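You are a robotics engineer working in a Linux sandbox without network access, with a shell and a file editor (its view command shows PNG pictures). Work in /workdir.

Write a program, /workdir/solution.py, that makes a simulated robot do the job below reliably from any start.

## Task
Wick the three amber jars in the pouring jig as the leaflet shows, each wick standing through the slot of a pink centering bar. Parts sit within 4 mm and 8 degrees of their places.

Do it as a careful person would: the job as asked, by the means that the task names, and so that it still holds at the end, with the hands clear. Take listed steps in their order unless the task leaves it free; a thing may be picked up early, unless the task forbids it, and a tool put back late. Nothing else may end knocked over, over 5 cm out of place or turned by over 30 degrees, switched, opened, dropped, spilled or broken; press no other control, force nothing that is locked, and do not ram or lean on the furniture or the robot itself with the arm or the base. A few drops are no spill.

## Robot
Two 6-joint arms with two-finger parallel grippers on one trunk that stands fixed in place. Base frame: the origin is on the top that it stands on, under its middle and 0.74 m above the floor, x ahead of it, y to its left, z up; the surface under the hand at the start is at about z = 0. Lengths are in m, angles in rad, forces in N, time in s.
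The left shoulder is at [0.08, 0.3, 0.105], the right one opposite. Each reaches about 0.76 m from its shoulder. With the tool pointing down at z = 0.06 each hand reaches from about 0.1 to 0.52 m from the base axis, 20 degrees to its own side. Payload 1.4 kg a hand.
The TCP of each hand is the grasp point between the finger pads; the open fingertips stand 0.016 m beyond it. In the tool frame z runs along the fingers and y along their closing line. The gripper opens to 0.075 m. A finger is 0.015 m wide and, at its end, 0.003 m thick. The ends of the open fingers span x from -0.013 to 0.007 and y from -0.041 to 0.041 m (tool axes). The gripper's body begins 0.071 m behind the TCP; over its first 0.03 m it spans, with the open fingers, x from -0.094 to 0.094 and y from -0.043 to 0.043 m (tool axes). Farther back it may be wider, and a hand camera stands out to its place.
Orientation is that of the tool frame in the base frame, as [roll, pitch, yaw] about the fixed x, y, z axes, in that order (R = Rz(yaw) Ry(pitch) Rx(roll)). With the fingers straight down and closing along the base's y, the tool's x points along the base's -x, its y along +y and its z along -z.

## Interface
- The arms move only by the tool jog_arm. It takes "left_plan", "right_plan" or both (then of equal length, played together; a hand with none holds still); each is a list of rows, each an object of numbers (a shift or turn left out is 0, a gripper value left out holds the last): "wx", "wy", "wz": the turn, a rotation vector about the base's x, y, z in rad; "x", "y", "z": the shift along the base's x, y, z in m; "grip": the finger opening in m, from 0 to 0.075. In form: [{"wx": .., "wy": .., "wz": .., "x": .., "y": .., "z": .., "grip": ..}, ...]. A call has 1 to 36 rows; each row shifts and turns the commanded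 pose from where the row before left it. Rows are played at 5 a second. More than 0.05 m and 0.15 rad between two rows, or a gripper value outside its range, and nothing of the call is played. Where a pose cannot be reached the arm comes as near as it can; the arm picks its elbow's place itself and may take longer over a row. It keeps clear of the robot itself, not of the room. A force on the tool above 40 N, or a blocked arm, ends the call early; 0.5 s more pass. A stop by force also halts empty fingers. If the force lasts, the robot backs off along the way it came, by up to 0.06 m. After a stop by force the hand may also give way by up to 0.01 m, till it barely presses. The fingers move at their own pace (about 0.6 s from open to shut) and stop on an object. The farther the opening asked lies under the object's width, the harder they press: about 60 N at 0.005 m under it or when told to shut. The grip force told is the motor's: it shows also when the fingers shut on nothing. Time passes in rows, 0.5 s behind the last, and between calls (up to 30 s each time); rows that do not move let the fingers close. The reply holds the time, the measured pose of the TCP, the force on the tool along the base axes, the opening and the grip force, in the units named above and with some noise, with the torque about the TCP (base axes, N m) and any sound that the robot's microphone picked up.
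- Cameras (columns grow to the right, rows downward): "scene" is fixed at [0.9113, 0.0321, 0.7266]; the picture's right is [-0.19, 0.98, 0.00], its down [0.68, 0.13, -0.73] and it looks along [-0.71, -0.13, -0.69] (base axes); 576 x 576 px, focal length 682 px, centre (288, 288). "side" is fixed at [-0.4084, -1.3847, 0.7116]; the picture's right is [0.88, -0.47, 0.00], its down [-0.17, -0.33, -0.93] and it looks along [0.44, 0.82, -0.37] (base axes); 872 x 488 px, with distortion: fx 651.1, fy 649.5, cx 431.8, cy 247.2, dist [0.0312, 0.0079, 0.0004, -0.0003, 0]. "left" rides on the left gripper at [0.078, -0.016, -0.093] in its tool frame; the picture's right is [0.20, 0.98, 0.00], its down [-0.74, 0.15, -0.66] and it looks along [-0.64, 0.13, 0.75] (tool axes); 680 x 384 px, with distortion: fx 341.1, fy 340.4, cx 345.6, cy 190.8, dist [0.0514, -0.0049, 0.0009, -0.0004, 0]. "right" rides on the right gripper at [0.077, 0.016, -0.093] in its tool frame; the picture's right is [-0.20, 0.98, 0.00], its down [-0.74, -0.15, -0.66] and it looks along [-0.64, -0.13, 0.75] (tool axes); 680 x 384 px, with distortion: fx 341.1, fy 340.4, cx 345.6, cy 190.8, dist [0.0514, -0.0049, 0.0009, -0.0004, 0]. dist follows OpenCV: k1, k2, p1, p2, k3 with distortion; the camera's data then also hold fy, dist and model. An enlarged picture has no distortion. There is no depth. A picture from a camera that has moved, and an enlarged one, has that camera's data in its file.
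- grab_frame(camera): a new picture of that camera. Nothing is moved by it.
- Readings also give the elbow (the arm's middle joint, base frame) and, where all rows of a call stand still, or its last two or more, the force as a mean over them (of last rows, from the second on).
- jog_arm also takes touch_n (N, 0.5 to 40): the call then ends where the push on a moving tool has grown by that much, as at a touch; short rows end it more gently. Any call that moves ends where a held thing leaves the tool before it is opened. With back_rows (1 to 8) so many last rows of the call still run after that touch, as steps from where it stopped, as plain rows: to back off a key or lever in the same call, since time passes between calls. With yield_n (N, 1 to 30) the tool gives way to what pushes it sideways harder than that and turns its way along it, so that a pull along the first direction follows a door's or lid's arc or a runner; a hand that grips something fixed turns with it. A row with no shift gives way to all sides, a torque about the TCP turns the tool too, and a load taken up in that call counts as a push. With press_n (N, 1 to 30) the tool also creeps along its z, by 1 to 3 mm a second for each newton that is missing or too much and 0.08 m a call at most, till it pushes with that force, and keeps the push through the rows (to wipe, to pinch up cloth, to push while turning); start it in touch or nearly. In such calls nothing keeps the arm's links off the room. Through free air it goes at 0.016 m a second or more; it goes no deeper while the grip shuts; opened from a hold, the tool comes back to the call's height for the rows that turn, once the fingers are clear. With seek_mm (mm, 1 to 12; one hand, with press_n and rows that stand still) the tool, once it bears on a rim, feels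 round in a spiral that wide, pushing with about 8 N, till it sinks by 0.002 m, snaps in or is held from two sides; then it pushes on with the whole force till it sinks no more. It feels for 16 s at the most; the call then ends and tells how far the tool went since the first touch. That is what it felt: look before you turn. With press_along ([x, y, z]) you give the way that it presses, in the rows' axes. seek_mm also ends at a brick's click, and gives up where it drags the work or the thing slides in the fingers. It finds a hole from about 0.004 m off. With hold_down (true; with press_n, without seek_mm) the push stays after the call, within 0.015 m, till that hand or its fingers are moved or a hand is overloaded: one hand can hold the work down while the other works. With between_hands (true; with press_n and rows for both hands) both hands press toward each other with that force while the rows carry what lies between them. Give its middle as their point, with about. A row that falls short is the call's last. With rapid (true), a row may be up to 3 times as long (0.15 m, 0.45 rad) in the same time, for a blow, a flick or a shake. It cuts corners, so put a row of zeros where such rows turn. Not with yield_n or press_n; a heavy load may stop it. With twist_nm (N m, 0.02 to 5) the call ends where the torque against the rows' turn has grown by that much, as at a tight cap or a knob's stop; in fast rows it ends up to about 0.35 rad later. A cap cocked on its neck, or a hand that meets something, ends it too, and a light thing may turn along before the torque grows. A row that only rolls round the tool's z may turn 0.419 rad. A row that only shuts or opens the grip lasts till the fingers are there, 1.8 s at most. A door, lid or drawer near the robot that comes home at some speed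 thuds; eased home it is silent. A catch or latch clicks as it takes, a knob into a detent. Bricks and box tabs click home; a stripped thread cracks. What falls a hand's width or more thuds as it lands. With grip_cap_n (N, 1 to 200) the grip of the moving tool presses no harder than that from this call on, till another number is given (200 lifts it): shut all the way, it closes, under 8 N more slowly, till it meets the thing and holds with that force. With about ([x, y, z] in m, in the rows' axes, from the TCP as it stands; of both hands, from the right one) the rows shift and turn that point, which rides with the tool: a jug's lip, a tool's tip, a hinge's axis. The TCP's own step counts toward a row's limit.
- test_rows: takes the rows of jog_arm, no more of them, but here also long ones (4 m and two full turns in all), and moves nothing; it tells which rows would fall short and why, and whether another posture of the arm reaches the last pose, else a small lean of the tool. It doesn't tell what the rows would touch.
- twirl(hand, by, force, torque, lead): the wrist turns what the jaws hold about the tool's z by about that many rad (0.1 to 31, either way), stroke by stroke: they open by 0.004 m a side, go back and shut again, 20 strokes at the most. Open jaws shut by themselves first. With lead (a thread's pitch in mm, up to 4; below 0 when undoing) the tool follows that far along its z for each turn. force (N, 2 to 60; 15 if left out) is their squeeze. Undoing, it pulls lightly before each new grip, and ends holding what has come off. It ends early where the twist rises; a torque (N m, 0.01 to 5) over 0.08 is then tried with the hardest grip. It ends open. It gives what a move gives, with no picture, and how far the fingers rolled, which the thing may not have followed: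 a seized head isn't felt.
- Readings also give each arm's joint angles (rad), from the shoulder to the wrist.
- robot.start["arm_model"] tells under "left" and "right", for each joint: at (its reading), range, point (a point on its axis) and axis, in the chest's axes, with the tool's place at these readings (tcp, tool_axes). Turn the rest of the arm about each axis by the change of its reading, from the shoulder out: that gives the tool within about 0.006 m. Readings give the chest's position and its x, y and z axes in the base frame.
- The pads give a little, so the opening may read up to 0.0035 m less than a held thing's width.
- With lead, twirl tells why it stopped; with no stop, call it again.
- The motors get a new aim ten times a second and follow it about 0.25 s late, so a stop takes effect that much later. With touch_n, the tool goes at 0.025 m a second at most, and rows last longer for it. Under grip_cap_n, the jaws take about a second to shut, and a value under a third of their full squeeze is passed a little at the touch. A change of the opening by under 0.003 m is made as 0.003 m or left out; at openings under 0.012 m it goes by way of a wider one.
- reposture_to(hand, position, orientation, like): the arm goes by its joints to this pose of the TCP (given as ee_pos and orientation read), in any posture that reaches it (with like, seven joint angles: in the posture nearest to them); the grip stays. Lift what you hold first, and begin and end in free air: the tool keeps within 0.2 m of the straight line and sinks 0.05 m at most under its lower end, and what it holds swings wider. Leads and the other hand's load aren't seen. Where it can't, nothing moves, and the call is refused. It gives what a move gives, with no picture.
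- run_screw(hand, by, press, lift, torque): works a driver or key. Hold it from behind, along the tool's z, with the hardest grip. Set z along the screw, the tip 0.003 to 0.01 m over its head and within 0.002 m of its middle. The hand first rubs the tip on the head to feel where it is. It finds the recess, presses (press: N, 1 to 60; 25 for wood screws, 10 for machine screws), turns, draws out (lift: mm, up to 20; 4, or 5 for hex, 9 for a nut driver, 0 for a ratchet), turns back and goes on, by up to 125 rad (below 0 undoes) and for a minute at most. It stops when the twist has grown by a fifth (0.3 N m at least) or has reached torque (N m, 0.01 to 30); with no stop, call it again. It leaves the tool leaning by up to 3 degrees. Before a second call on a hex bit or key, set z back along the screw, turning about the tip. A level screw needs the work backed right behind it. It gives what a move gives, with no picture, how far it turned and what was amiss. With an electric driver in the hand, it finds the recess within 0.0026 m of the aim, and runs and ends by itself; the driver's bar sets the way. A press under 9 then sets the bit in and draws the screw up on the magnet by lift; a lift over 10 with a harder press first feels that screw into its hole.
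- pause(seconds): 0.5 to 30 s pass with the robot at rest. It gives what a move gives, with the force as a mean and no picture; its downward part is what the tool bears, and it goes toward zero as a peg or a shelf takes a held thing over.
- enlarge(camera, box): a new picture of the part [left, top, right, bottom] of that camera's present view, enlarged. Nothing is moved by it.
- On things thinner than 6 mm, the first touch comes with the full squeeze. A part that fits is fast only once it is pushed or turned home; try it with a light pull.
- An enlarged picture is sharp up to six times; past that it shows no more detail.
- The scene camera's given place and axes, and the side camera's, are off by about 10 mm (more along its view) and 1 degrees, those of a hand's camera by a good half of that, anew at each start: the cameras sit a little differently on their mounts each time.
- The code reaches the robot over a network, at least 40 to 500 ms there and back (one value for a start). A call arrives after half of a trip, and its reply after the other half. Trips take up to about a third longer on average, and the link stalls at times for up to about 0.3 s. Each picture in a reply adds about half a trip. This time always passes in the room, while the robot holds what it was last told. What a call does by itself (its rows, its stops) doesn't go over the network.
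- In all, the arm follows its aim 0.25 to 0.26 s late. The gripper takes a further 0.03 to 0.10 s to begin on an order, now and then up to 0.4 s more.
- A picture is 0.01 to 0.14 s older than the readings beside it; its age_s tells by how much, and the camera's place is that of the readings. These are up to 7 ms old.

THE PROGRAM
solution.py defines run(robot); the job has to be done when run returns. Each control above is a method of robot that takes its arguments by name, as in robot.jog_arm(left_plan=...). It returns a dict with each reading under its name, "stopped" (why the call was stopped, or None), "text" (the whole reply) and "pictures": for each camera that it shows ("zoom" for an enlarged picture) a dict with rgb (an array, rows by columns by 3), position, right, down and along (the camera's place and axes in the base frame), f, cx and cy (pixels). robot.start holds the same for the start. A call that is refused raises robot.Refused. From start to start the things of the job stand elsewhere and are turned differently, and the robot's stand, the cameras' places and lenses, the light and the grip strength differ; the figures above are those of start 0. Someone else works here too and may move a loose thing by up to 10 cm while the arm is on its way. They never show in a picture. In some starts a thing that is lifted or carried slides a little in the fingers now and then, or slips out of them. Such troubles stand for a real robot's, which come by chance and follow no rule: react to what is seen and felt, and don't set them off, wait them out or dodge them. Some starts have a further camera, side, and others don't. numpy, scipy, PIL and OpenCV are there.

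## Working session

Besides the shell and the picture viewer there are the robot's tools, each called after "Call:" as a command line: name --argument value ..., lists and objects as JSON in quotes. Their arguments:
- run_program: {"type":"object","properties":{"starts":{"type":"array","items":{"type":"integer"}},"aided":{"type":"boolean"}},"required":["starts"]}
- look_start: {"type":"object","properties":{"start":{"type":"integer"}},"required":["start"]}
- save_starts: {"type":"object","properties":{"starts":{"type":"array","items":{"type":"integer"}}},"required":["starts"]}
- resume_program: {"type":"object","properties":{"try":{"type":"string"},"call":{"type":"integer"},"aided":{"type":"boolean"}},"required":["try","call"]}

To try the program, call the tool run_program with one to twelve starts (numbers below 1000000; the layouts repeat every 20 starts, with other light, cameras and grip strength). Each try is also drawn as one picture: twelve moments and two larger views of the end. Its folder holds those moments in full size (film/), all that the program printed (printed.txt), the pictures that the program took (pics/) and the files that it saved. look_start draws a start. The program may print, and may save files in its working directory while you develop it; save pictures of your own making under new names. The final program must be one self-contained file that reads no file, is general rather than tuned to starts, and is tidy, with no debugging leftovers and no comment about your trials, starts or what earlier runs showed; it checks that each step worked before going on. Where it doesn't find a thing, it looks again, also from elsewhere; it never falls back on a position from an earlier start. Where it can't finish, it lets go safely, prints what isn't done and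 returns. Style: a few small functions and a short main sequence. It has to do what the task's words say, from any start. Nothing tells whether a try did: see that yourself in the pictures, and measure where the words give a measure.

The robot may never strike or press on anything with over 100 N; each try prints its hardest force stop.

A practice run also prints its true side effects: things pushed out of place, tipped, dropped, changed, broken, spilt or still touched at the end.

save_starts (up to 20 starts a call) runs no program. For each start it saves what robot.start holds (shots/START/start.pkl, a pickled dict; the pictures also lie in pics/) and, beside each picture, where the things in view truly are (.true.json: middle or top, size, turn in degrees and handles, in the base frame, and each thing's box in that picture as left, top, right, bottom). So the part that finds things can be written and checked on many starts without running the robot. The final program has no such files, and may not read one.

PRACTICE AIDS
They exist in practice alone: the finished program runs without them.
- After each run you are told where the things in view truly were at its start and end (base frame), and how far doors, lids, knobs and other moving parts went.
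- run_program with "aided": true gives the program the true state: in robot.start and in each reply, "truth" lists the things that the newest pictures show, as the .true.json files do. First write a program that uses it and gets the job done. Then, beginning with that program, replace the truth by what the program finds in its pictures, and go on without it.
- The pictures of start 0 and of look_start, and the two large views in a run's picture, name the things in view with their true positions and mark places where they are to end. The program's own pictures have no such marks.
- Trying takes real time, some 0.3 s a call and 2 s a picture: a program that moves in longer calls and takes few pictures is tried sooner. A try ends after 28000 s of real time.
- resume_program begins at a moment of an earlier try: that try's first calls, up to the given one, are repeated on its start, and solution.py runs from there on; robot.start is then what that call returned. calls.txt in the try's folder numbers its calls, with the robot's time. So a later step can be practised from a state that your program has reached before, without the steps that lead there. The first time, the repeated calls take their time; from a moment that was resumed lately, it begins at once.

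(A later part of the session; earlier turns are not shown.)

```bash
cd /workdir; cat src/d_*.py src/e_*.py src/f_*.py
```

```text
# ---------------------------------------------------------------- kinematics

JOINTS = [0, 1, 3, 4, 5, 6]
ERROR_SIZES = np.r_[[2.5 * DEG] * 6,                          # joint zeros
                    0.02, 0.02, 0.008, [1 * DEG] * 3,         # the arm's foot
                    [0.7 * DEG] * 6,                          # sag per N m
                    [0.7 * MM] * 3, [0.2 * DEG] * 3,          # the tool
                    [0.5 * MM] * 3, [0.12 * DEG] * 3]         # the rest, which holds near one posture only


def tool_down(heading, pitch=0.0):
    """Fingers down, the camera looking along the heading, the tips swung ahead by the pitch."""
    return rot(heading * Z) @ rot(-pitch * Y) @ np.diag([-1.0, 1, -1])


class Chain:
    """An arm's kinematics, with errors (joint zeros, base, tool, sag) that are learnt from its camera."""

    def __init__(self, start, side):
        model, chest = start['arm_model'][side], np.array(start['chest position'])
        self.at, self.limits = np.array(model['at'])[JOINTS], np.array(model['range'])[JOINTS]
        self.points, self.axes = np.array(model['point'])[JOINTS] + chest, unit(np.array(model['axis'])[JOINTS])
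        self.tool = pose(model['tcp'] + chest, Rotation.from_matrix(np.array(model['tool_axes']).T).as_matrix())
        self.errors, self.cov = np.zeros(30), np.diag(ERROR_SIZES ** 2)

    def frames(self, q, base=np.eye(4)):
        """Tool poses, joint points and joint axes for rows of joint angles."""
        T, points, axes = np.tile(base, (len(q), 1, 1)), [], []
        for angle, point, axis in zip((q - self.at).T, self.points, self.axes):
            points.append(T[:, :3, :3] @ point + T[:, :3, 3])
            axes.append(T[:, :3, :3] @ axis)
            step = np.tile(np.eye(4), (len(q), 1, 1))
            step[:, :3, :3] = Rotation.from_rotvec(np.outer(angle, axis)).as_matrix()
            step[:, :3, 3] = point - step[:, :3, :3] @ point
            T = T @ step
        return T @ self.tool, np.stack(points, 1), np.stack(axes, 1)

    def true_frames(self, q, errors=None):
        zeros, base, sag, tool, rest = (self.errors if errors is None else errors).reshape(5, 6)
        T, points, axes = self.frames(q + zeros)
        lever = (T @ [-0.03, 0, -0.12, 1])[:, None, :3] - points
        load = np.sum(np.cross(lever, -12 * Z) * axes, -1)
        foot = pose(self.points[0])
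        T, points, axes = self.frames(q + zeros + sag * load, foot @ from_twist(base) @ inv(foot))
        return T @ from_twist(tool + rest), points, axes

    def solve(self, poses, frames=None, near=None):
        """Joint angles for tool poses, and how far they stay from their limits (below 0: out of reach)."""
        poses, frames = np.reshape(poses, (-1, 4, 4)), frames or self.true_frames
        wrist = (poses @ [-0.04, 0, -0.17, 1])[:, :2] - self.points[0, :2]
        bearing = np.arctan2(wrist[:, 1], wrist[:, 0])
        roll = (np.arctan2(-poses[:, 0, 1], poses[:, 1, 1]) - bearing + np.pi) % (2 * np.pi) - np.pi
        q = np.tile(self.at if near is None else near, (len(poses), 1))
        if near is None:
            q[:, 0], q[:, 5] = bearing * self.axes[0, 2], roll * np.sign(self.axes[5, 2])
        for _ in range(25):
            T, points, axes = frames(q)
            turn = Rotation.from_matrix(poses[:, :3, :3] @ T[:, :3, :3].transpose(0, 2, 1)).as_rotvec()
            miss = np.c_[poses[:, :3, 3] - T[:, :3, 3], 0.3 * turn]
            if np.abs(miss).max() < 1e-5:
                break
            J = np.concatenate([np.cross(axes, T[:, None, :3, 3] - points), 0.3 * axes], -1)
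            step = np.linalg.solve(J @ J.transpose(0, 2, 1) + 1e-5 * np.eye(6), J @ miss[..., None])[..., 0]
            q = q + step * 0.5 / np.maximum(np.abs(step).max(1, keepdims=True), 0.5)
        margin = np.minimum(q - self.limits[:, 0], self.limits[:, 1] - q).min(1)
        return q, np.where(np.abs(miss).max(1) < 2e-4, margin, -1)

    def predict(self, q):
        """The true tool pose, its covariance, and its slopes by the errors."""
        T = self.true_frames(q[None])[0][0]
        slopes = np.transpose([to_twist(inv(T) @ self.true_frames(q[None], self.errors + step)[0][0]) / 1e-4
                               for step in 1e-4 * np.eye(30)])
        return T, slopes @ self.cov @ slopes.T + spread(0.15, 0.04), slopes

    def learn(self, q, hand):
        """Kalman step from a hand that was fitted to pictures with predict() as its prior."""
        T, cov, slopes = self.predict(q)
        gain = self.cov @ slopes.T @ inv(cov)
        change = gain @ to_twist(inv(T) @ hand.T)
        self.cov = self.cov - gain @ (cov - hand.doubt) @ gain.T
        self.cov += np.diag((0.002 * ERROR_SIZES) ** 2) + np.diag((0.03 * change) ** 2)
        self.errors = self.errors + change

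    def forget(self, turned):
        """Lets the posture-bound errors fade as the joints turn."""
        keep = np.r_[np.ones(24), np.full(6, np.exp(-turned / 0.6))]
        self.errors = self.errors * keep
        self.cov = self.cov * np.outer(keep, keep) + np.diag((1 - keep ** 2) * ERROR_SIZES ** 2)


# ---------------------------------------------------------------- arms

OPEN = 0.075
TIPS = np.array([0, 0, 0.013])


class Trouble(Exception):
    """A step did not work out."""


def camera_pose(picture):
    axes = np.column_stack([picture['right'], picture['down'], picture['along']])
    return pose(picture['position'], Rotation.from_matrix(axes).as_matrix())


def clearance(parts, obstacles, enough=0.03):
    """About the least distance between any of the parts and any obstacle or the table."""
    least = enough
    placed = [(other.shape, other.T) for other in obstacles]
    middles = np.array([apply(T, shape.middle) for shape, T in placed]).reshape(-1, 3)
    radii = np.array([shape.radius for shape, _ in placed])
    for part in parts:
        here = part.T
        least = min(least, apply(here, part.shape.cloud)[:, 2].min())
        for i in np.flatnonzero(norm(middles - apply(here, part.shape.middle), axis=1) - radii - part.shape.radius < least):
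            shape, T = placed[i]
            between = inv(T) @ here
            least = min(least, shape.distance(apply(between, part.shape.cloud)).min(),
                        part.shape.distance(apply(inv(between), shape.cloud)).min())
    return least


def rows_between(start, end, stride):
    shift, turn = end[:3, 3] - start[:3, 3], rotvec(end[:3, :3] @ start[:3, :3].T)
    count = int(max(norm(shift) / stride, norm(turn) / 0.12)) + 1
    return [dict(zip(('x', 'y', 'z', 'wx', 'wy', 'wz'), (np.r_[shift, turn] / count).tolist())) for _ in range(count)]


class Arm:
    """One arm, moved by true tool poses in the jig's world."""

    def __init__(self, cell, side, start):
        self.cell, self.side, self.sign = cell, side, 1 if side == 'left' else -1
        self.chain, self.q, self.load = Chain(start, side), None, None
        self.read(start)
        self.lens = start['pictures'][side]
        self.mount = inv(self.reading) @ camera_pose(self.lens)
        self.shoulder = Body(pose(self.chain.points[0] * (X + Y)), SHOULDER)

    def read(self, reply):
        value = lambda name: reply[f'{self.side}_{name}']
        self.reading = pose(value('ee_pos'), Rotation.from_euler('xyz', value('orientation')).as_matrix())
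        self.gap = value('finger_gap')
        q = self.chain.solve(self.reading, self.chain.frames, np.array(value('joint angles'))[JOINTS])[0][0]
        self.chain.forget(0 if self.q is None else norm(q - self.q))
        self.q = q
        self.renew()

    def renew(self):
        T, cov, _ = self.chain.predict(self.q)
        self.hand = Body(T, cov=cov)
        if self.load:
            self.load.parent = self.hand

    def learn(self):
        self.chain.learn(self.q, self.hand)
        self.renew()

    def parts(self, hand, gap):
        """Two fingers, palm and camera of the hand."""
        fingers = [Body(pose(side * gap / 2 * Y), shape, parent=hand) for side, shape in FINGERS.items()]
        return fingers + [Body(np.eye(4), PALM, parent=hand), Body(self.mount, CAMERA, parent=hand)]

    def links(self):
        _, (points,), (axes,) = self.chain.true_frames(self.q[None])
        lines = [(points[i], unit(points[i + 1] - points[i])) for i in (1, 2)]
        return [Body(pose(at, np.column_stack([np.cross(axes[1], way), axes[1], way])), LINK) for at, way in lines]

    def bearing(self, point):
        return np.arctan2(*(point - self.chain.points[0])[1::-1])

    def reachable(self, T):
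        """The pose, leaned outward no more than it takes to reach it."""
        axis = rot(self.bearing(T[:3, 3]) * Z) @ -Y
        poses = [pose(T[:3, 3], rot(axis * lean * DEG) @ T[:3, :3]) for lean in range(0, 60, 3)]
        margin = self.chain.solve(poses)[1]
        return poses[np.argmax(np.minimum(margin, 4 * DEG))]

    def lookout(self, x, y, heading, pitch, z=0.19):
        """A pose to look from; y and the heading (degrees) count toward the arm's own side."""
        place = np.array([x, self.sign * y, z])
        roll = np.clip(self.sign * heading * DEG - self.bearing(place), -95 * DEG, 95 * DEG)
        return self.reachable(pose(place, tool_down(self.bearing(place) + roll, pitch * DEG)))

    def jog(self, rows, **options):
        """Plays rows; returns why they were stopped, if they were."""
        for first in range(0, len(rows), 36):
            reply = self.cell.robot.jog_arm(**{self.side + '_plan': rows[first:first + 36]}, **options)
            for arm in self.cell.arms:
                arm.read(reply)
            if self.load and (not self.holds(self.load.grasp) or 'left the tool' in (reply['stopped'] or '')):
                lost, self.load = self.load, None
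                self.cell.forget(lost)
                raise Trouble(f'a {lost.kind.name} slipped out of the fingers')
            if reply['stopped']:
                return reply['stopped']

    def follow(self, path, stride=0.025, **options):
        poses = [self.reading, *self.chain.frames(np.array(path))[0]]
        return self.jog([row for a, b in zip(poses, poses[1:]) for row in rows_between(a, b, stride)], **options)

    def step(self, T, stride=0.008, **options):
        """A short straight move."""
        q, margin = self.chain.solve(T, near=self.q)
        if margin[0] < -2 * DEG:
            raise Trouble(f'the {self.side} arm cannot reach its aim')
        return self.follow(q, stride, **options)

    def settle(self, T, within=0.6 * MM, tries=5):
        """Corrects what the soft joints fell short by."""
        for _ in range(tries):
            miss = to_twist(inv(T) @ self.hand.T)
            if norm(miss[:3]) < within and norm(miss[3:]) < 15 * within:
                break
            if self.step(T):
                raise Trouble(f'the {self.side} arm was stopped')

    def advance(self, T, stride=0.005):
        """Goes straight to T in short steps and stops where something holds it back; returns how far short it is."""
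        start, lag = self.hand.T, 0
        way = to_twist(inv(start) @ T)
        count = int(norm(way[:3]) / stride) + 1
        short = lambda aim: (aim - self.hand.T)[:3, 3] @ unit((T - start)[:3, 3])
        for k in range(1, count + 4):
            aim = start @ from_twist(way * min(1, k / count))
            stopped = self.step(aim)
            lag += short(aim)
            if stopped or lag > 0.009 or k >= count and short(T) < 0.6 * MM:
                break
        return short(T)

    def grip(self, gap):
        if gap == 0 or abs(gap - self.gap) > 0.002:
            self.jog([{'grip': float(gap)}, {'x': 0.0}])

    def holds(self, grasp):
        return max(grasp.width - 0.005, 0.1 * MM) < self.gap < grasp.width + 0.003

    def room(self, T, gap, obstacles, load=None):
        hand = Body(T)
        carried = [Body(load.local, load.shape, parent=hand)] if load else []
        return clearance(self.parts(hand, gap) + carried, obstacles)

    def route(self, goal, height):
        """Joint angles along a way up to the height, across, and down to the goal."""
        legs = []
        for T in (self.hand.T, goal):
            rises = np.linspace(0, max(height - T[2, 3], 0), int(max(height - T[2, 3], 0) / 0.02) + 2)[1:]
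            legs.append(self.chain.solve([self.reachable(shifted(T, rise * Z)) for rise in rises])[0])
        count = int(np.abs(legs[1][-1] - legs[0][-1]).max() / 0.07) + 2
        return np.vstack([legs[0][:-1], np.linspace(legs[0][-1], legs[1][-1], count), legs[1][-2::-1],
                          self.chain.solve(goal)[0]])

    def travel(self, goal, lowest=0.0):
        """Goes to the goal by the lowest way that keeps clear of everything known."""
        if self.chain.solve(goal)[1][0] < -2 * DEG:
            raise Trouble(f'the {self.side} arm cannot reach its aim')
        obstacles = self.cell.obstacles(self, [self.load])
        room = lambda T: self.room(T, self.gap, obstacles, self.load)
        ends = [(T[:3, 3], room(T)) for T in (self.hand.T, goal)]
        best = None
        for height in np.arange(max(lowest, min(self.hand.T[2, 3], goal[2, 3])), 0.33, 0.025):
            path = self.route(goal, height)
            poses = self.chain.true_frames(path)[0]
            lack = max(min(0.018, *(gap + 0.3 * norm(T[:3, 3] - at) - MM for at, gap in ends)) - room(T) for T in poses)
            if best is None or lack < best[0] - MM:
                best = lack, path
            if lack <= 0:
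                break
        if best[0] > 0.012:
            raise Trouble(f'the {self.side} arm finds no free way')
        if self.follow(best[1]):
            raise Trouble(f'the {self.side} arm was stopped on its way')


# ---------------------------------------------------------------- the parts

def probes(inner, outer):
    """Points that should (+1) and should not (-1) show a thing's colour, its origin first."""
    return np.array([(*p, 1) for p in [(0, 0, 0), *inner]] + [(*p, -1) for p in outer]) * (MM, MM, MM, 1)


def turned(degrees):
    return pose(R=rot(np.array(degrees) * DEG))


class Grasp:
    """The tool's pose in a part's frame, from where the fingertips touch it (mm).

    The fingers may come in rolled by one of the slack angles: shutting, they turn the part square.
    The part is set down in the pose `down`, from which it settles upright.
    """

    def __init__(self, touch, pitch, width, cost, turn=(0, 0, 0), slack=(0,), down=(0, 0, 0)):
        frame = pose(np.array(touch) * MM) @ turned(turn)
        tool = pose(R=tool_down(0, pitch * DEG)) @ pose(-TIPS)
        self.T, self.down = frame @ tool, turned(down)
        self.takes = [(cost + (roll / 10) ** 2, frame @ turned((roll, 0, 0)) @ tool) for roll in slack]
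        self.width, self.gap = width * MM, min(OPEN, (width + 19) * MM)


class Kind:
    """One sort of part: how it looks, rests, is gripped and goes into its place.

    seat: its height over the board when in place. entry: how far above that it first meets the work.
    `grasps` take it to its place; `turners` only serve to stand it upright.
    """

    def __init__(self, name, shape, probes, rests, turns, seat, entry, grasps, turners):
        self.name, self.shape, self.probes = name, shape, probes
        self.rests = [turned(turn)[:3, :3] for turn in rests]
        self.turns = [turned(360 * i / turns * Z) for i in range(turns)]
        self.seat, self.entry, self.grasps, self.turners = seat * MM, entry * MM, grasps, turners

    def resting(self, R, spot, ground):
        """The pose in which it meets the ground, let down over a spot."""
        points = self.shape.cloud @ R.T + spot * (X + Y)
        return pose((*spot[:2], np.max(ground(points) - points[:, 2])), R)


SLACK = (0, 7, -7, 14, -14, 21, -21)
JARS = Kind('jar', JAR, probes(ring(23, -24, 6) + ring(23, 24, 6), ring(42, 0, 6)),
            rests=[(0, 0, 0), (0, 90, 0)], turns=24, seat=36, entry=16,
            grasps=[Grasp((0, 0, 4), pitch, 56, abs(pitch - 10) / 30) for pitch in (0, 10, 20, 30, 45)],
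            turners=[Grasp((0, 0, 0), pitch, 56, 1) for pitch in (55, 65, -45)])
WICKS = Kind('wick', WICK, probes([(0, 0, z) for z in (-32, -20, -10, 10, 20, 32, 42)], ring(16, 10, 4) + 2 * box((0,), (0,), (-62, 62))),
             rests=[(0, 0, 0), (0, 96, 0), (93, 0, 0)], turns=2, seat=57, entry=56,
             grasps=[Grasp((0, 0, 29), pitch, 1.8, abs(pitch - 12) / 15, (0, 0, 90)) for pitch in (10, 15, 20, 25, 35, 45, 55)],
             turners=[Grasp((0, 0, 5), pitch, 12.7, 1) for pitch in (45, 55, -45)])
BARS = Kind('bar', BAR, probes(box((-33, -17, 17, 33), (-8, 8), (2,)), box((-25, 25), (-24, 24), (0,)) + box((-50, 50), (0,), (0,))),
            rests=[(0, 0, 0), (90, 0, 0), (180, 0, 0)], turns=2, seat=69, entry=42,
            grasps=[Grasp((0, 0, z), pitch, 24, abs(pitch - 10) / 30 + max(z, 0), slack=SLACK)
                    for pitch in (-10, 0, 10, 20, 30) for z in (-1.5, 1.5)],
            turners=[Grasp((0, side * 3, 0), pitch, 16, abs(pitch) / 30, (-side * 90, 0, 0), SLACK, (side * 38, 0, 0))
                     for pitch in (-15, 0, 15, 30) for side in (1, -1)])
KINDS = JARS, WICKS, BARS


class Thing(Body):
    """A jar, wick or bar; `level` tells that it rests on one flat surface."""

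    def __init__(self, kind, T, level):
        super().__init__(T, kind.shape)
        self.kind, self.level, self.grasp = kind, level, None
        self.loosen(5)

    @property
    def upright(self):
        return self.T[2, 2] > 0.75

    def loosen(self, mm):
        """Expects it to rest within about so many millimetres of where it was."""
        T, spin = self.T, 0.1 if self.kind is JARS else 3 * mm
        if self.level:
            up = max((rest[2] * side for rest in self.kind.rests for side in (1, (-1, -1, 1))), key=lambda up: up @ T[2, :3])
            if self.kind is not JARS or abs(T[2, 2]) > 0.5:
                T = T @ pose(R=rot(np.cross(up, T[2, :3])))
            cov = reframed(spread((mm, mm, 0.7), (0.7, 0.7, spin if T[2, 2] > 0.5 else 3 * mm)), pose(R=T[:3, :3].T))
        else:
            cov = spread(mm, (2 * mm, 2 * mm, spin))
        self.parent = None
        self.expect(T, cov)

    def grip(self, hand, local, mm):
        """Expects it between the pads, where it may have slid and swung."""
        self.parent, self.level = hand, False
        self.expect(local, reframed(spread((mm, 0.3, mm), (0.6, 1.2 * mm, 0.6)), inv(local) @ pose(TIPS / 2)))
```

```bash
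cd /workdir; cat src/g_*.py src/h_*.py
```

```text
# ---------------------------------------------------------------- finding things

SPOTS = np.array([(x, y, 0) for x in np.arange(0.06, 0.58, 0.005) for y in np.arange(-0.5, 0.5, 0.005)])
BELIEF = 0.28
HEADINGS = [rot(angle * DEG * Z) for angle in range(0, 360, 12)]


def votes(colour, points, views, others):
    """How well the points have the colour, as a mean over the views that see them."""
    total, count = np.zeros(len(points)), np.zeros(len(points))
    for view in views:
        seen = np.flatnonzero(view.sees(points, others))
        if len(seen):
            pixels, depth = view.project(points[seen])
            reach = 0.002 * view.focal[0] / np.median(depth)
            fit = cv2.dilate(colour_map(view.rgb, colour), np.ones((2 * round(reach) + 1,) * 2))
            total[seen] += cv2.GaussianBlur(fit, (0, 0), reach / 2)[tuple(pixels.round().astype(int).T[::-1])]
            count[seen] += 1
    return total / (count + 0.3)


def guesses(colour, probes, middles, rest, views, others, count):
    """The likeliest poses by colour alone. A probe is a point and +1 or -1: whether it should have the colour."""
    middles = middles[votes(colour, middles + rest @ probes[0, :3], views, others) > 0.2]
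    points = middles[:, None, None] + np.array([probes[:, :3] @ (turn @ rest).T for turn in HEADINGS])
    cells, which = np.unique((points.reshape(-1, 3) / 0.002).round().astype(int) @ [1 << 24, 1 << 12, 1],
                             return_index=True, return_inverse=True)[1:]
    fits = votes(colour, points.reshape(-1, 3)[cells], views, others)[which].reshape(points.shape[:3])
    scores, found = fits ** (2 - probes[:, 3]) @ probes[:, 3] / np.sum(probes[:, 3] > 0), []
    while len(found) < count and scores.max(initial=0) > 0.2:
        i, k = np.unravel_index(scores.argmax(), scores.shape)
        found.append((scores[i, k], pose(middles[i], HEADINGS[k] @ rest)))
        scores[norm(middles - middles[i], axis=1) < 0.025] = 0
    return found


def find_jig(view):
    """How well the jig agrees with this one view, and its pose by that view."""
    spots = probes(box((44, -44, 128, -128), (0, 34, -34), (0,)) + box(POCKETS, (36, -36), (0,)),
                   box(range(-120, 121, 60), (65, -65), (-11,)) + box((155, -155), (25, -25), (-11,)))
    best = 0, None
    for _, T in guesses('wood', spots, SPOTS[::3] + JIG_TOP * Z, np.eye(3), [view], [], 4):
        jig = Body(T @ pose((BOARD_TOP - JIG_TOP) * Z, rot(np.pi * (T[0, 1] < 0) * Z)), JIG, spread(np.array([8, 8, 15]), 3.5))
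        search(jig, [(view, jig)], [], [10, 7, 5, 3, 2])
        jig.prior = jig.local
        refine([jig], [(view, jig), (view, Body(np.eye(4), BOARD, parent=jig))], [jig], [6, 3, 2, 1])
        score, share = agreement([(view, jig)], [])
        best = max(best, (score * min(1, 1.5 * share), jig.T), key=lambda entry: entry[0])
    return best


def best_views(thing, views, others, count=4):
    """The views that show most of the thing, largest."""
    points = apply(thing.T, thing.shape.cloud)
    worth = [view.sees(points, others, thing).mean() ** 2 * np.sqrt(view.focal[0] / view.project(points)[1].mean())
             for view in views]
    return [views[i] for i in np.argsort(worth)[::-1][:count] if worth[i] > 0.15 * max(worth) + 1]


def fit_loosely(thing, views, others):
    """Fits a thing that may be some millimetres off; returns how well it then agrees."""
    pairs = [(view, thing) for view in best_views(thing, views, others)]
    search(thing, pairs, others, [5, 4, 3, 2, 1.5])
    thing.loosen(3)
    refine([thing], pairs, others, [3, 2, 1.5])
    return agreement(pairs, others, 3)[0]


def absent(thing, views, others):
    """Whether some view looks at where the thing was, and none shows its colour there."""
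    points = apply(thing.T, thing.kind.probes[thing.kind.probes[:, 3] > 0, :3])
    others = [other for other in others if other is not thing]
    shown = [votes(thing.shape.colour, points, [view], others).mean() for view in views if view.sees(points, others).mean() > 0.8]
    return max(shown, default=1) < 0.15


def candidates(cell, kind, T):
    """What a hint may stand for: colour does not tell every heading, nor whether it leans on the board's edge."""
    angles = (0, 180) if abs(T[2, 2]) < 0.5 else (0, 60, 120) if kind is WICKS else (0,)
    around = np.array(ring(0.02 + np.abs(kind.shape.cloud[:, :2]).max(), 0))
    heights = cell.ground(T[:3, 3] + around)
    downhill = unit((heights.max() - heights) @ around)
    for R in (rot(angle * DEG * Z) @ T[:3, :3] for angle in angles):
        for height in np.unique(heights[heights < JIG_TOP] if heights.min() < JIG_TOP else heights):
            yield Thing(kind, kind.resting(R, T[:3, 3], lambda points: height), True)
        for tilt in (11, 22) if np.ptp(heights) and kind is not WICKS else ():
            yield Thing(kind, kind.resting(rot(np.cross(Z, downhill) * tilt * DEG) @ R, T[:3, 3], cell.ground), False)


def plausibility(cell, thing):
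    """Favours things that stand upright and level, and that neither float nor sink in."""
    points = apply(thing.T, thing.shape.cloud)
    off = points[:, 2].min() - cell.ground(thing.T[None, :3, 3] if thing.level else points).min()
    return 0.03 * thing.level - 0.05 * (not thing.upright) - 25 * max(0, abs(off) - 0.002)


def identify(cell, kind, hints, views):
    """The thing that fits best near the hinted poses, after its score."""
    return max(((fit_loosely(thing, views, cell.solids()) + plausibility(cell, thing), thing)
                for T in hints for thing in candidates(cell, kind, T)), key=lambda entry: entry[0])


def find_in_places(cell, kind, views):
    """Adds the things of a kind that stand in their places and are not known yet."""
    for place in cell.places(kind):
        if len(cell.all(kind)) < 3 and {thing.kind for thing in cell.at(place)} == set(KINDS[:KINDS.index(kind)]):
            thing = Thing(kind, place, True)
            if fit_loosely(thing, views, cell.solids()) > BELIEF + 0.05:
                cell.things.append(thing)


def find(cell, kind, views, spots):
    """Adds the loose things of a kind that the views show at the spots and that are not known yet."""
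    free = lambda T: all(other.shape.distance(apply(inv(other.T), T[:3, 3])) > 0.004 for other in cell.things)
    missing, ground, hints, found = 3 - len(cell.all(kind)), cell.ground(spots), [], []
    for rest, height in itertools.product(kind.rests, np.unique(ground)) if missing else []:
        middles = spots[ground == height] + (height - (kind.shape.cloud @ rest[2]).min()) * Z
        hints += guesses(kind.shape.colour, kind.probes, middles, rest, views, cell.solids(), 5)
    hints.sort(key=lambda hint: -hint[0])
    for _ in range(missing + 3):
        hints = [hint for hint in hints if free(hint[1])]
        if not hints or sum(worth > 1.2 * hints[0][0] for worth, _ in found) >= missing:
            break
        near = [norm((T - hints[0][1])[:2, 3]) < 0.025 for _, T in hints]
        poses = {round(T[2, 2], 1): T for (vote, T), here in zip(hints[::-1], near[::-1]) if here and vote > 0.7 * hints[0][0]}
        score, thing = identify(cell, kind, poses.values(), views)
        if score > BELIEF and free(thing.T):
            cell.things.append(thing)
            found.append((score * hints[0][0] * (3 if thing.upright else 2) * 0.7 ** cell.doubts(thing), thing))
        hints = [hint for hint, here in zip(hints, near) if not here]
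    for _, thing in sorted(found, key=lambda entry: -entry[0])[missing:]:
        cell.things.remove(thing)


# ---------------------------------------------------------------- the workplace

def zoom_box(lens, T, points):
    """A box round the points in the picture of a camera at this pose; None if they are out of it."""
    local = apply(inv(T), points)
    flat = local[:, :2] / np.maximum(local[:, 2:], 1e-3)
    flat = flat * (1 + lens.get('dist', [0])[0] * np.minimum(np.sum(flat ** 2, 1, keepdims=True), 2))
    pixels, size = flat * lens['f'] + (lens['cx'], lens['cy']), np.array(lens['rgb'].shape[1::-1])
    middle = (pixels.min(0) + pixels.max(0)) / 2
    half = size / 2 * np.clip(np.max((np.ptp(pixels, axis=0) + 16) / size), 1 / 5, 1)
    if np.all((middle > 0) & (middle < size)):
        middle = np.clip(middle, half, size - half)
        return [round(edge) for edge in np.r_[middle - half, middle + half]]


class Cell:
    """The robot, and what it knows of the things before it. The jig fixes the frame."""

    def __init__(self, robot):
        self.robot, self.things, self.doubted, self.jig, self.surveys = robot, [], [], None, 0
        self.arms = [Arm(self, side, robot.start) for side in ('left', 'right')]
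        self.lens = robot.start['pictures']['scene']
        self.scene = Body(camera_pose(self.lens), cov=spread(12, 1))
        self.fixed, self.leaflet = [Body(np.eye(4), TRUNK)], []

    def all(self, kind):
        return [thing for thing in self.things if thing.kind is kind]

    def solids(self):
        return self.fixed + self.things

    def ground(self, points):
        """The height of the table, the board or the jig at these points."""
        return np.max([np.where(body.shape.distance(apply(inv(body.T), points * (X + Y) + (top - MM) * Z)) < 0, top, 0)
                       for body, top in ((self.board, BOARD_TOP), (self.jig, JIG_TOP))], 0)

    def places(self, kind):
        return [self.jig.T @ pose((x * MM, 0, kind.seat)) for x in POCKETS]

    def at(self, place):
        """The things that stand in or over the same pocket."""
        return [thing for thing in self.things if thing.parent is None and norm((thing.T - place)[:2, 3]) < 0.02]

    def forget(self, thing):
        self.things.remove(thing)
        self.doubted.append(thing.T[:3, 3])

    def doubts(self, thing):
        """How often a thing was given up at this spot."""
        return sum(norm((spot - thing.T[:3, 3])[:2]) < 0.015 for spot in self.doubted)

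    def robot_parts(self, arms):
        return [part for arm in arms for part in arm.parts(arm.hand, arm.gap) + arm.links() + [arm.shoulder]]

    def obstacles(self, arm, but):
        others = self.robot_parts([other for other in self.arms if other is not arm])
        return [body for body in self.solids() if body not in but] + self.leaflet + others + [arm.shoulder]

    def view(self, arm=None, focus=None):
        """A new picture from an arm's camera or the scene's; with a focus, enlarged round those points if they show."""
        name, lens, parent, mount = (arm.side, arm.lens, arm.hand, arm.mount) if arm else \
            ('scene', self.lens, self.scene, np.eye(4))
        blockers = self.robot_parts([other for other in self.arms if other is not arm])
        blockers += arm.parts(arm.hand, arm.gap)[:3] if arm else []
        if focus is None:
            return View(self.robot.grab_frame(camera=name)['pictures'][name], mount, parent=parent, blockers=blockers)
        box = zoom_box(lens, parent.T @ mount, focus)
        if box and View(lens, mount, parent=parent, blockers=blockers).sees(focus, self.leaflet).mean() > 0.2:
            return View(self.robot.enlarge(camera=name, box=box)['pictures']['zoom'], mount, parent=parent, blockers=blockers)

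    def calibrate(self, arm):
        """Finds where the arm's camera sits, from the fingers in its pictures."""
        mount, pairs = Body(arm.mount, cov=spread(np.array([4.5, 4.5, 9]), 0.4)), []
        for gap in (0.03, OPEN):
            arm.grip(gap)
            view = View(self.view(arm).picture, np.eye(4), parent=mount)
            pairs += [(view, finger) for finger in arm.parts(None, arm.gap)[:2]]
        search(mount, pairs, [], [5, 4, 3, 2, 1.5, 1, 1])
        refine([mount], pairs, [], [2, 1, 1])
        arm.mount = mount.T

    def anchor(self, view):
        """Looks for the jig in a view; if it is there, it becomes the frame and sets that camera right."""
        score, T = find_jig(view)
        if score > 0.42:
            self.jig = Body(pose((*T[:2, 3], BOARD_TOP), rot(np.arctan2(T[1, 0], T[0, 0]) * Z)), JIG)
            self.board, self.leaflet = Body(self.jig.T, BOARD), [Body(self.jig.T, LEAFLET)]
            self.fixed += [self.jig, self.board]
            view.parent.local = self.jig.T @ inv(T) @ view.parent.T
            refine([view.parent], [(view, self.jig), (view, self.board)], self.solids(), [2, 1])
        return score > 0.42

    def fix(self, view):
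        """Corrects the pose of the view's camera by the jig and the board; tells whether they were seen."""
        body, pairs, best = view.parent, [(view, self.jig), (view, self.board)], (0.2, None, None)
        for spans in ([], [5, 3, 2], [12, 9, 7, 5, 3, 2]):
            body.local = body.prior
            search(body, pairs[:1], self.solids(), spans)
            refine([body], pairs, self.solids(), [5, 3, 2, 1])
            score, share = agreement(pairs[:1], self.solids())
            if score > best[0] + 0.02 and share > 0.15 and body.surprise() < 40:
                best = score, body.local, body.doubt
        body.local, body.doubt = (body.prior, body.cov) if best[1] is None else best[1:]
        return best[1] is not None

    def station(self, arm):
        """Where an idle arm waits, its camera looking at the jig from a little before its line."""
        return arm.lookout(self.jig.T[0, 3] + 0.15, arm.sign * self.jig.T[1, 3] + 0.28, -80, 35, 0.17)

    def outlooks(self, arm):
        """Poses from which the arm's camera sees the jig and the table round it."""
        x, y, swing = self.jig.T[0, 3], arm.sign * self.jig.T[1, 3], (0, 1, -1)[self.surveys % 3]
        return [arm.lookout(x - 0.06, y + 0.05, -15 + 25 * swing, 0, 0.18), arm.lookout(x + 0.15, y + 0.1, -125, 5 - 15 * swing, 0.18),
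                arm.lookout(0.28 - 0.06 * swing, 0.22, 10 + 40 * swing, 0), self.station(arm)]

    def start(self):
        """Raises the arms, calibrates their cameras and finds the jig."""
        first = View(self.lens, np.eye(4), parent=self.scene, blockers=self.robot_parts(self.arms))
        for arm in self.arms:
            arm.travel(arm.lookout(0.24, 0.24, -80, 15, 0.21), 0.2)
        for arm in self.arms:
            self.calibrate(arm)
        found = self.anchor(self.view()) or self.anchor(first)
        for x, y, heading in ((0.3, 0.42, -60), (0.15, 0.5, 20), (0.2, 0.17, -30)):
            if not found:
                for arm in self.arms:
                    arm.travel(arm.lookout(x, y, heading, 10, 0.21), 0.2)
                found = any(self.anchor(self.view(arm)) for arm in (None, *self.arms))
        if not found:
            raise Trouble('the jig is not to be seen')
        self.scene.expect(self.scene.T, self.scene.doubt + spread(0.2, 0.02))

    def survey(self):
        """Looks over the table with every camera."""
        views, unfixed = [], []
        for arm in self.arms:
            for T in self.outlooks(arm):
                arm.travel(T, 0.17)
                views.append(self.view(arm))
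                if self.fix(views[-1]):
                    arm.learn()
                else:
                    unfixed.append((views[-1], arm, arm.q))
        for view, arm, q in unfixed:
            view.parent.local = arm.chain.predict(q)[0]
        self.surveys += 1
        return views + [self.view()]



    def park(self, arm):
        """Sends the arm to its station, unless it is there; returns the views that this gave."""
        if norm((arm.hand.T - self.station(arm))[:3, 3]) < 0.02:
            return []
        arm.travel(self.station(arm), 0.15)
        arm.grip(OPEN)
        return [self.refresh(arm)]

    def refresh(self, arm):
        """Checks the arm's pose against the jig; returns the view."""
        view = self.view(arm)
        if self.fix(view):
            arm.learn()
            view.parent = arm.hand
        return view

    def look(self, arm, things):
        """Fits the cameras and the things to close pictures; returns how well each thing agrees."""
        focus = np.vstack([apply(thing.T, 1.35 * thing.shape.cloud) for thing in things])
        views = [view for view in (self.view(source, focus) for source in (*self.arms, None)) if view]
        own = {thing: [(view, thing) for view in views] for thing in things}
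        for thing in things:
            seek(thing, own[thing], self.solids(), 8)
        eyes = [other.hand for other in self.arms] + [self.scene]
        refine(eyes + things, list(itertools.product(views, things + [self.jig, self.board])), self.solids(), [3, 2, 1.5, 1])
        scores = [agreement(own[thing], self.solids())[0] for thing in things]
        if min(scores) > BELIEF:
            arm.chain.learn(arm.q, arm.hand)
        self.scene.local = self.scene.prior
        for other in self.arms:
            other.renew()
        return scores
```

```bash
cd /workdir; cat src/i_*.py src/j_*.py src/k_*.py
```

```text
# ---------------------------------------------------------------- planning

BACK, HOVER = 0.045, 0.009
Move = namedtuple('Move', 'cost arm thing grasp take goal entry')
NO_MOVE = Move(np.inf, *[None] * 6)


def backed(T, distance=BACK):
    return T @ pose(-distance * Z)


def easiest(arm, costs, poses, before, gap, obstacles):
    """Of tool poses the one that the arm takes best, coming from the pose before it: its cost and index."""
    q, margin = arm.chain.solve([*poses, *map(before, poses)])
    margin = margin.reshape(2, -1).min(0)
    reach = norm(np.array(poses)[:, :2, 3] - arm.chain.points[0, :2], axis=1)
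    costs = costs + 0.15 * q[:len(poses), 5] ** 2 + 3 * reach ** 2 + np.maximum(0, 2 - margin / (6 * DEG)) ** 2
    best = np.inf, 0
    for i in np.argsort(costs):
        if margin[i] > 2 * DEG and costs[i] < best[0]:
            room = min(arm.room(T, gap, obstacles) for T in (poses[i], before(poses[i])))
            if room > MM:
                best = min(best, (costs[i] + max(0, 2 - room / 0.006) ** 2, i))
    return best


def taking(cell, arm, thing, grasp):
    """The cost of this grasp, and the tool's pose for it in the thing's frame."""
    costs, takes = zip(*[(cost, turn @ T) for cost, T in grasp.takes for turn in thing.kind.turns])
    cost, i = easiest(arm, np.array(costs), [thing.T @ T for T in takes], backed, grasp.gap,
                      cell.obstacles(arm, cell.at(thing.T)))
    return cost, takes[i]


def leaving(cell, arm, grasp, goals, entry, but):
    """The cost of bringing a part to the easiest of the goals, and that goal."""
    cost, i = easiest(arm, 0, [goal @ grasp.T for goal in goals], lambda T: shifted(T, (entry + HOVER) * Z),
                      grasp.width + 0.01, cell.obstacles(arm, but))
    return cost, goals[i]


def direct_moves(cell, kind, things, places):
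    """For each thing and each place the easiest move between them."""
    table = [[NO_MOVE for _ in places] for _ in things]
    for arm, grasp in itertools.product(cell.arms, kind.grasps):
        takes = [taking(cell, arm, thing, grasp) for thing in things]
        goals = [leaving(cell, arm, grasp, [place @ turn for turn in kind.turns], kind.entry, cell.at(place)) for place in places]
        for (row, thing, (there, take)), (k, (here, goal)) in itertools.product(zip(table, things, takes), enumerate(goals)):
            if there + here < row[k].cost and all(other is thing or other.kind is not kind for other in cell.at(goal)):
                row[k] = Move(there + here, arm, thing, grasp, take, goal, kind.entry)
    return table


def setting_down(cell, arm, thing, grasp):
    """The cost of standing the thing on a free spot of the board before the jig, and the pose to leave it in."""
    spots = apply(cell.jig.T, np.array(box(range(-160, 161, 40), (100, 130, 160), (0,))) * MM)
    others = np.array([other.T[:3, 3] for other in cell.things if other is not thing] + [[0, 0, 1]])
    room = norm(spots[:, None, :2] - others[:, :2], axis=2).min(1)
    spots = spots[np.argsort(0.2 * norm(spots - spots.mean(0), axis=1) - np.minimum(room, 0.11))[:4]]
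    return leaving(cell, arm, grasp, [thing.kind.resting(R @ grasp.down[:3, :3], spot, cell.ground)
                                      for spot in spots for R in HEADINGS], 0, [thing])


def relay(cell, thing):
    """A move that stands the thing upright on a free spot, where it is easier to take."""
    best = NO_MOVE
    for arm, grasp in itertools.product(cell.arms, thing.kind.grasps if thing.upright else thing.kind.turners):
        there, take = taking(cell, arm, thing, grasp)
        if there < best.cost:
            here, goal = setting_down(cell, arm, thing, grasp)
            if there + here < best.cost:
                best = Move(there + here, arm, thing, grasp, take, goal, 0)
    return best


def plan(cell, kind, things, places):
    """The next move toward filling the places with the things."""
    if not things:
        raise Trouble(f'a {kind.name} is not to be seen')
    table = direct_moves(cell, kind, things, places)
    pairings = [[row[k] for row, k in zip(table, order)] for order in itertools.permutations(range(len(places)))]
    move = min(min(pairings, key=lambda moves: sum(min(move.cost, 30) for move in moves)), key=lambda move: move.cost)
    if move.cost > 20:
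        move = min([move._replace(cost=move.cost - 15)] + [relay(cell, thing) for thing in things], key=lambda move: move.cost)
    if np.isinf(move.cost):
        raise Trouble(f'no {kind.name} can be taken where it lies')
    return move


# ---------------------------------------------------------------- handling

def sight(cell, arm, thing, mm, least=BELIEF):
    """Measures a resting thing anew."""
    thing.loosen(mm)
    if cell.look(arm, [thing])[0] < least:
        cell.forget(thing)
        raise Trouble(f'a {thing.kind.name} is not where it was')


def approach(cell, move):
    """Brings the open fingers over the part, and looks whether all still lies where it did."""
    arm, thing = move.arm, move.thing
    for other in set(cell.arms) - {arm}:
        cell.park(other)
    arm.grip(move.grasp.gap)
    arm.travel(backed(thing.T @ move.take), 0.13)
    views = [cell.refresh(arm), cell.view()]
    gone = [other for other in cell.things if not cell.doubts(other) and absent(other, views, cell.solids())]
    for other in gone:
        cell.forget(other)
    if gone:
        raise Trouble(f'a {gone[0].kind.name} has been moved')
    sight(cell, arm, thing, 4, BELIEF if cell.doubts(thing) else 0.42)
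    arm.settle(backed(thing.T @ move.take, BACK - 0.008), 1.5 * MM)
    sight(cell, arm, thing, 2)


def let_go(arm, gap):
    """Opens the fingers and draws them back."""
    if arm.load:
        arm.load.loosen(2)
        arm.load = None
    arm.grip(min(OPEN, gap))
    arm.step(backed(arm.hand.T, 0.012))
    arm.step(arm.reachable(backed(arm.hand.T, BACK - 0.012)), 0.012)


def pick(cell, move):
    arm, thing, grasp = move.arm, move.thing, move.grasp
    if arm.advance(thing.T @ move.take, 0.008) < 0.004:
        arm.grip(0)
    if not arm.holds(grasp):
        let_go(arm, grasp.gap)
        cell.forget(thing)
        raise Trouble(f'the fingers did not get a {thing.kind.name}')
    arm.load, thing.grasp = thing, grasp
    thing.grip(arm.hand, inv(grasp.T), 3)


def line_up(cell, move):
    """Holds the part just over its goal, a bar over the wick's tip; returns that pose."""
    arm, thing = move.arm, move.thing
    below = cell.at(move.goal) if move.entry else []
    over = shifted(move.goal, (move.entry + HOVER) * Z)
    arm.travel(shifted(over, 0.003 * Z) @ inv(thing.local))
    cell.refresh(arm)
    for mm in (3, 1.5, 1, 1):
        thing.grip(arm.hand, thing.local, mm)
        for other in below:
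            other.loosen(1)
        if cell.look(arm, [thing] + below)[0] < BELIEF:
            raise Trouble(f'the {thing.kind.name} does not sit in the fingers as it was gripped')
        for wick in set(below) & set(cell.all(WICKS)):
            over[:2, 3] = apply(wick.T, 0.046 * Z)[:2]
        if mm < 3 and norm((over - thing.T)[:2, 3]) < 1.2 * MM:
            break
        arm.settle(over @ inv(thing.local))
    return over


def put(cell, move):
    arm, thing = move.arm, move.thing
    for _ in range(3):
        over = line_up(cell, move)
        if thing.kind is BARS and move.entry:
            arm.advance(shifted(over, -0.02 * Z) @ inv(thing.local))
        if arm.advance(move.goal @ inv(thing.local)) < 0.004:
            break
        arm.step(shifted(arm.hand.T, (over - thing.T)[2, 3] * Z))
    else:
        raise Trouble(f'the {thing.kind.name} does not go down')
    let_go(arm, move.grasp.width + 0.011)
    if not move.entry:
        thing.local = thing.kind.resting(move.goal[:3, :3] @ move.grasp.down[:3, :3].T, thing.T[:3, 3], cell.ground)
    thing.level = True
    sight(cell, arm, thing, 1.5 if move.entry else 7)
    cell.park(arm)


def unload(cell):
    """Sets down on the board whatever a hand still holds."""
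    for arm in cell.arms:
        if arm.load:
            thing = arm.load
            goal = setting_down(cell, arm, thing, thing.grasp)[1] @ inv(thing.local)
            arm.travel(shifted(goal, 0.02 * Z))
            arm.advance(goal)
            let_go(arm, thing.grasp.gap)
            cell.forget(thing)


# ---------------------------------------------------------------- the job

def misfit(thing, place):
    """How far a thing is from a place, as a share of what is allowed."""
    off = inv(place) @ thing.T
    turn = 0 if thing.kind is JARS else np.arcsin(min(1, abs(off[1, 0])))
    return max(norm(off[:3, 3]) / 0.004, max(np.arccos(min(1, off[2, 2])), turn) / (8 * DEG))


def pending(cell, kind):
    """The things of a kind that are not in a place, and the places that lack one."""
    things, places = cell.all(kind), cell.places(kind)
    return ([thing for thing in things if all(misfit(thing, place) > 0.75 for place in places)],
            [place for place in places if all(misfit(thing, place) > 0.75 for thing in things)])


def take_stock(cell, near):
    """Looks for the things that are not accounted for: near where they were given up, then all over the table."""
    views = [cell.refresh(arm) for arm in cell.arms] if near else []
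    for arm in cell.arms if cell.surveys else []:
        views += cell.park(arm)
    if near:
        views.append(cell.view())
        spots = SPOTS[norm(SPOTS[:, None, :2] - np.array(cell.doubted)[-3:, :2], axis=2).min(1) < 0.13]
        for kind in KINDS:
            find_in_places(cell, kind, views)
            find(cell, kind, views, spots)
    if len(cell.things) < 9:
        views += cell.survey()
        for kind in KINDS:
            find_in_places(cell, kind, views)
            find(cell, kind, views, SPOTS)


def inspect(cell):
    """Measures everything once more, with the hands clear."""
    for arm in cell.arms:
        cell.park(arm)
    for place in cell.places(JARS):
        things = cell.at(place)
        for thing in things:
            thing.loosen(1)
        for thing, score in zip(things, cell.look(cell.arms[0], things)):
            if score < 0.15:
                cell.forget(thing)
                raise Trouble(f'a {thing.kind.name} does not show in its place')


def next_kind(cell):
    return next((kind for kind in KINDS if pending(cell, kind)[1]), None)


def work(cell):
    """Jars, then wicks, then bars; after any trouble it looks again and goes on from what it sees."""
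    failures = 0
    for _ in range(30):
        try:
            unload(cell)
            if len(cell.things) < 9 and (failures or not cell.surveys):
                take_stock(cell, near=bool(cell.doubted) and failures < 3)
            kind = next_kind(cell)
            if kind:
                move = plan(cell, kind, *pending(cell, kind))
                approach(cell, move)
                pick(cell, move)
                put(cell, move)
            if not next_kind(cell):
                inspect(cell)
            if not next_kind(cell):
                return
            failures = 0
        except Trouble as trouble:
            print('Trouble:', trouble)
            failures += 1
            if failures > 5:
                return


def run(robot):
    cell = Cell(robot)
    try:
        cell.start()
        work(cell)
        unload(cell)
        for arm in cell.arms:
            cell.park(arm)
    except (Trouble, robot.Refused) as trouble:
        print('Stopped:', trouble)
    for kind in KINDS:
        left = len(pending(cell, kind)[1]) if cell.jig else 3
        print(f'Not done: {left} of the 3 {kind.name}s not in place.' if left else f'All {kind.name}s are in place.')
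```

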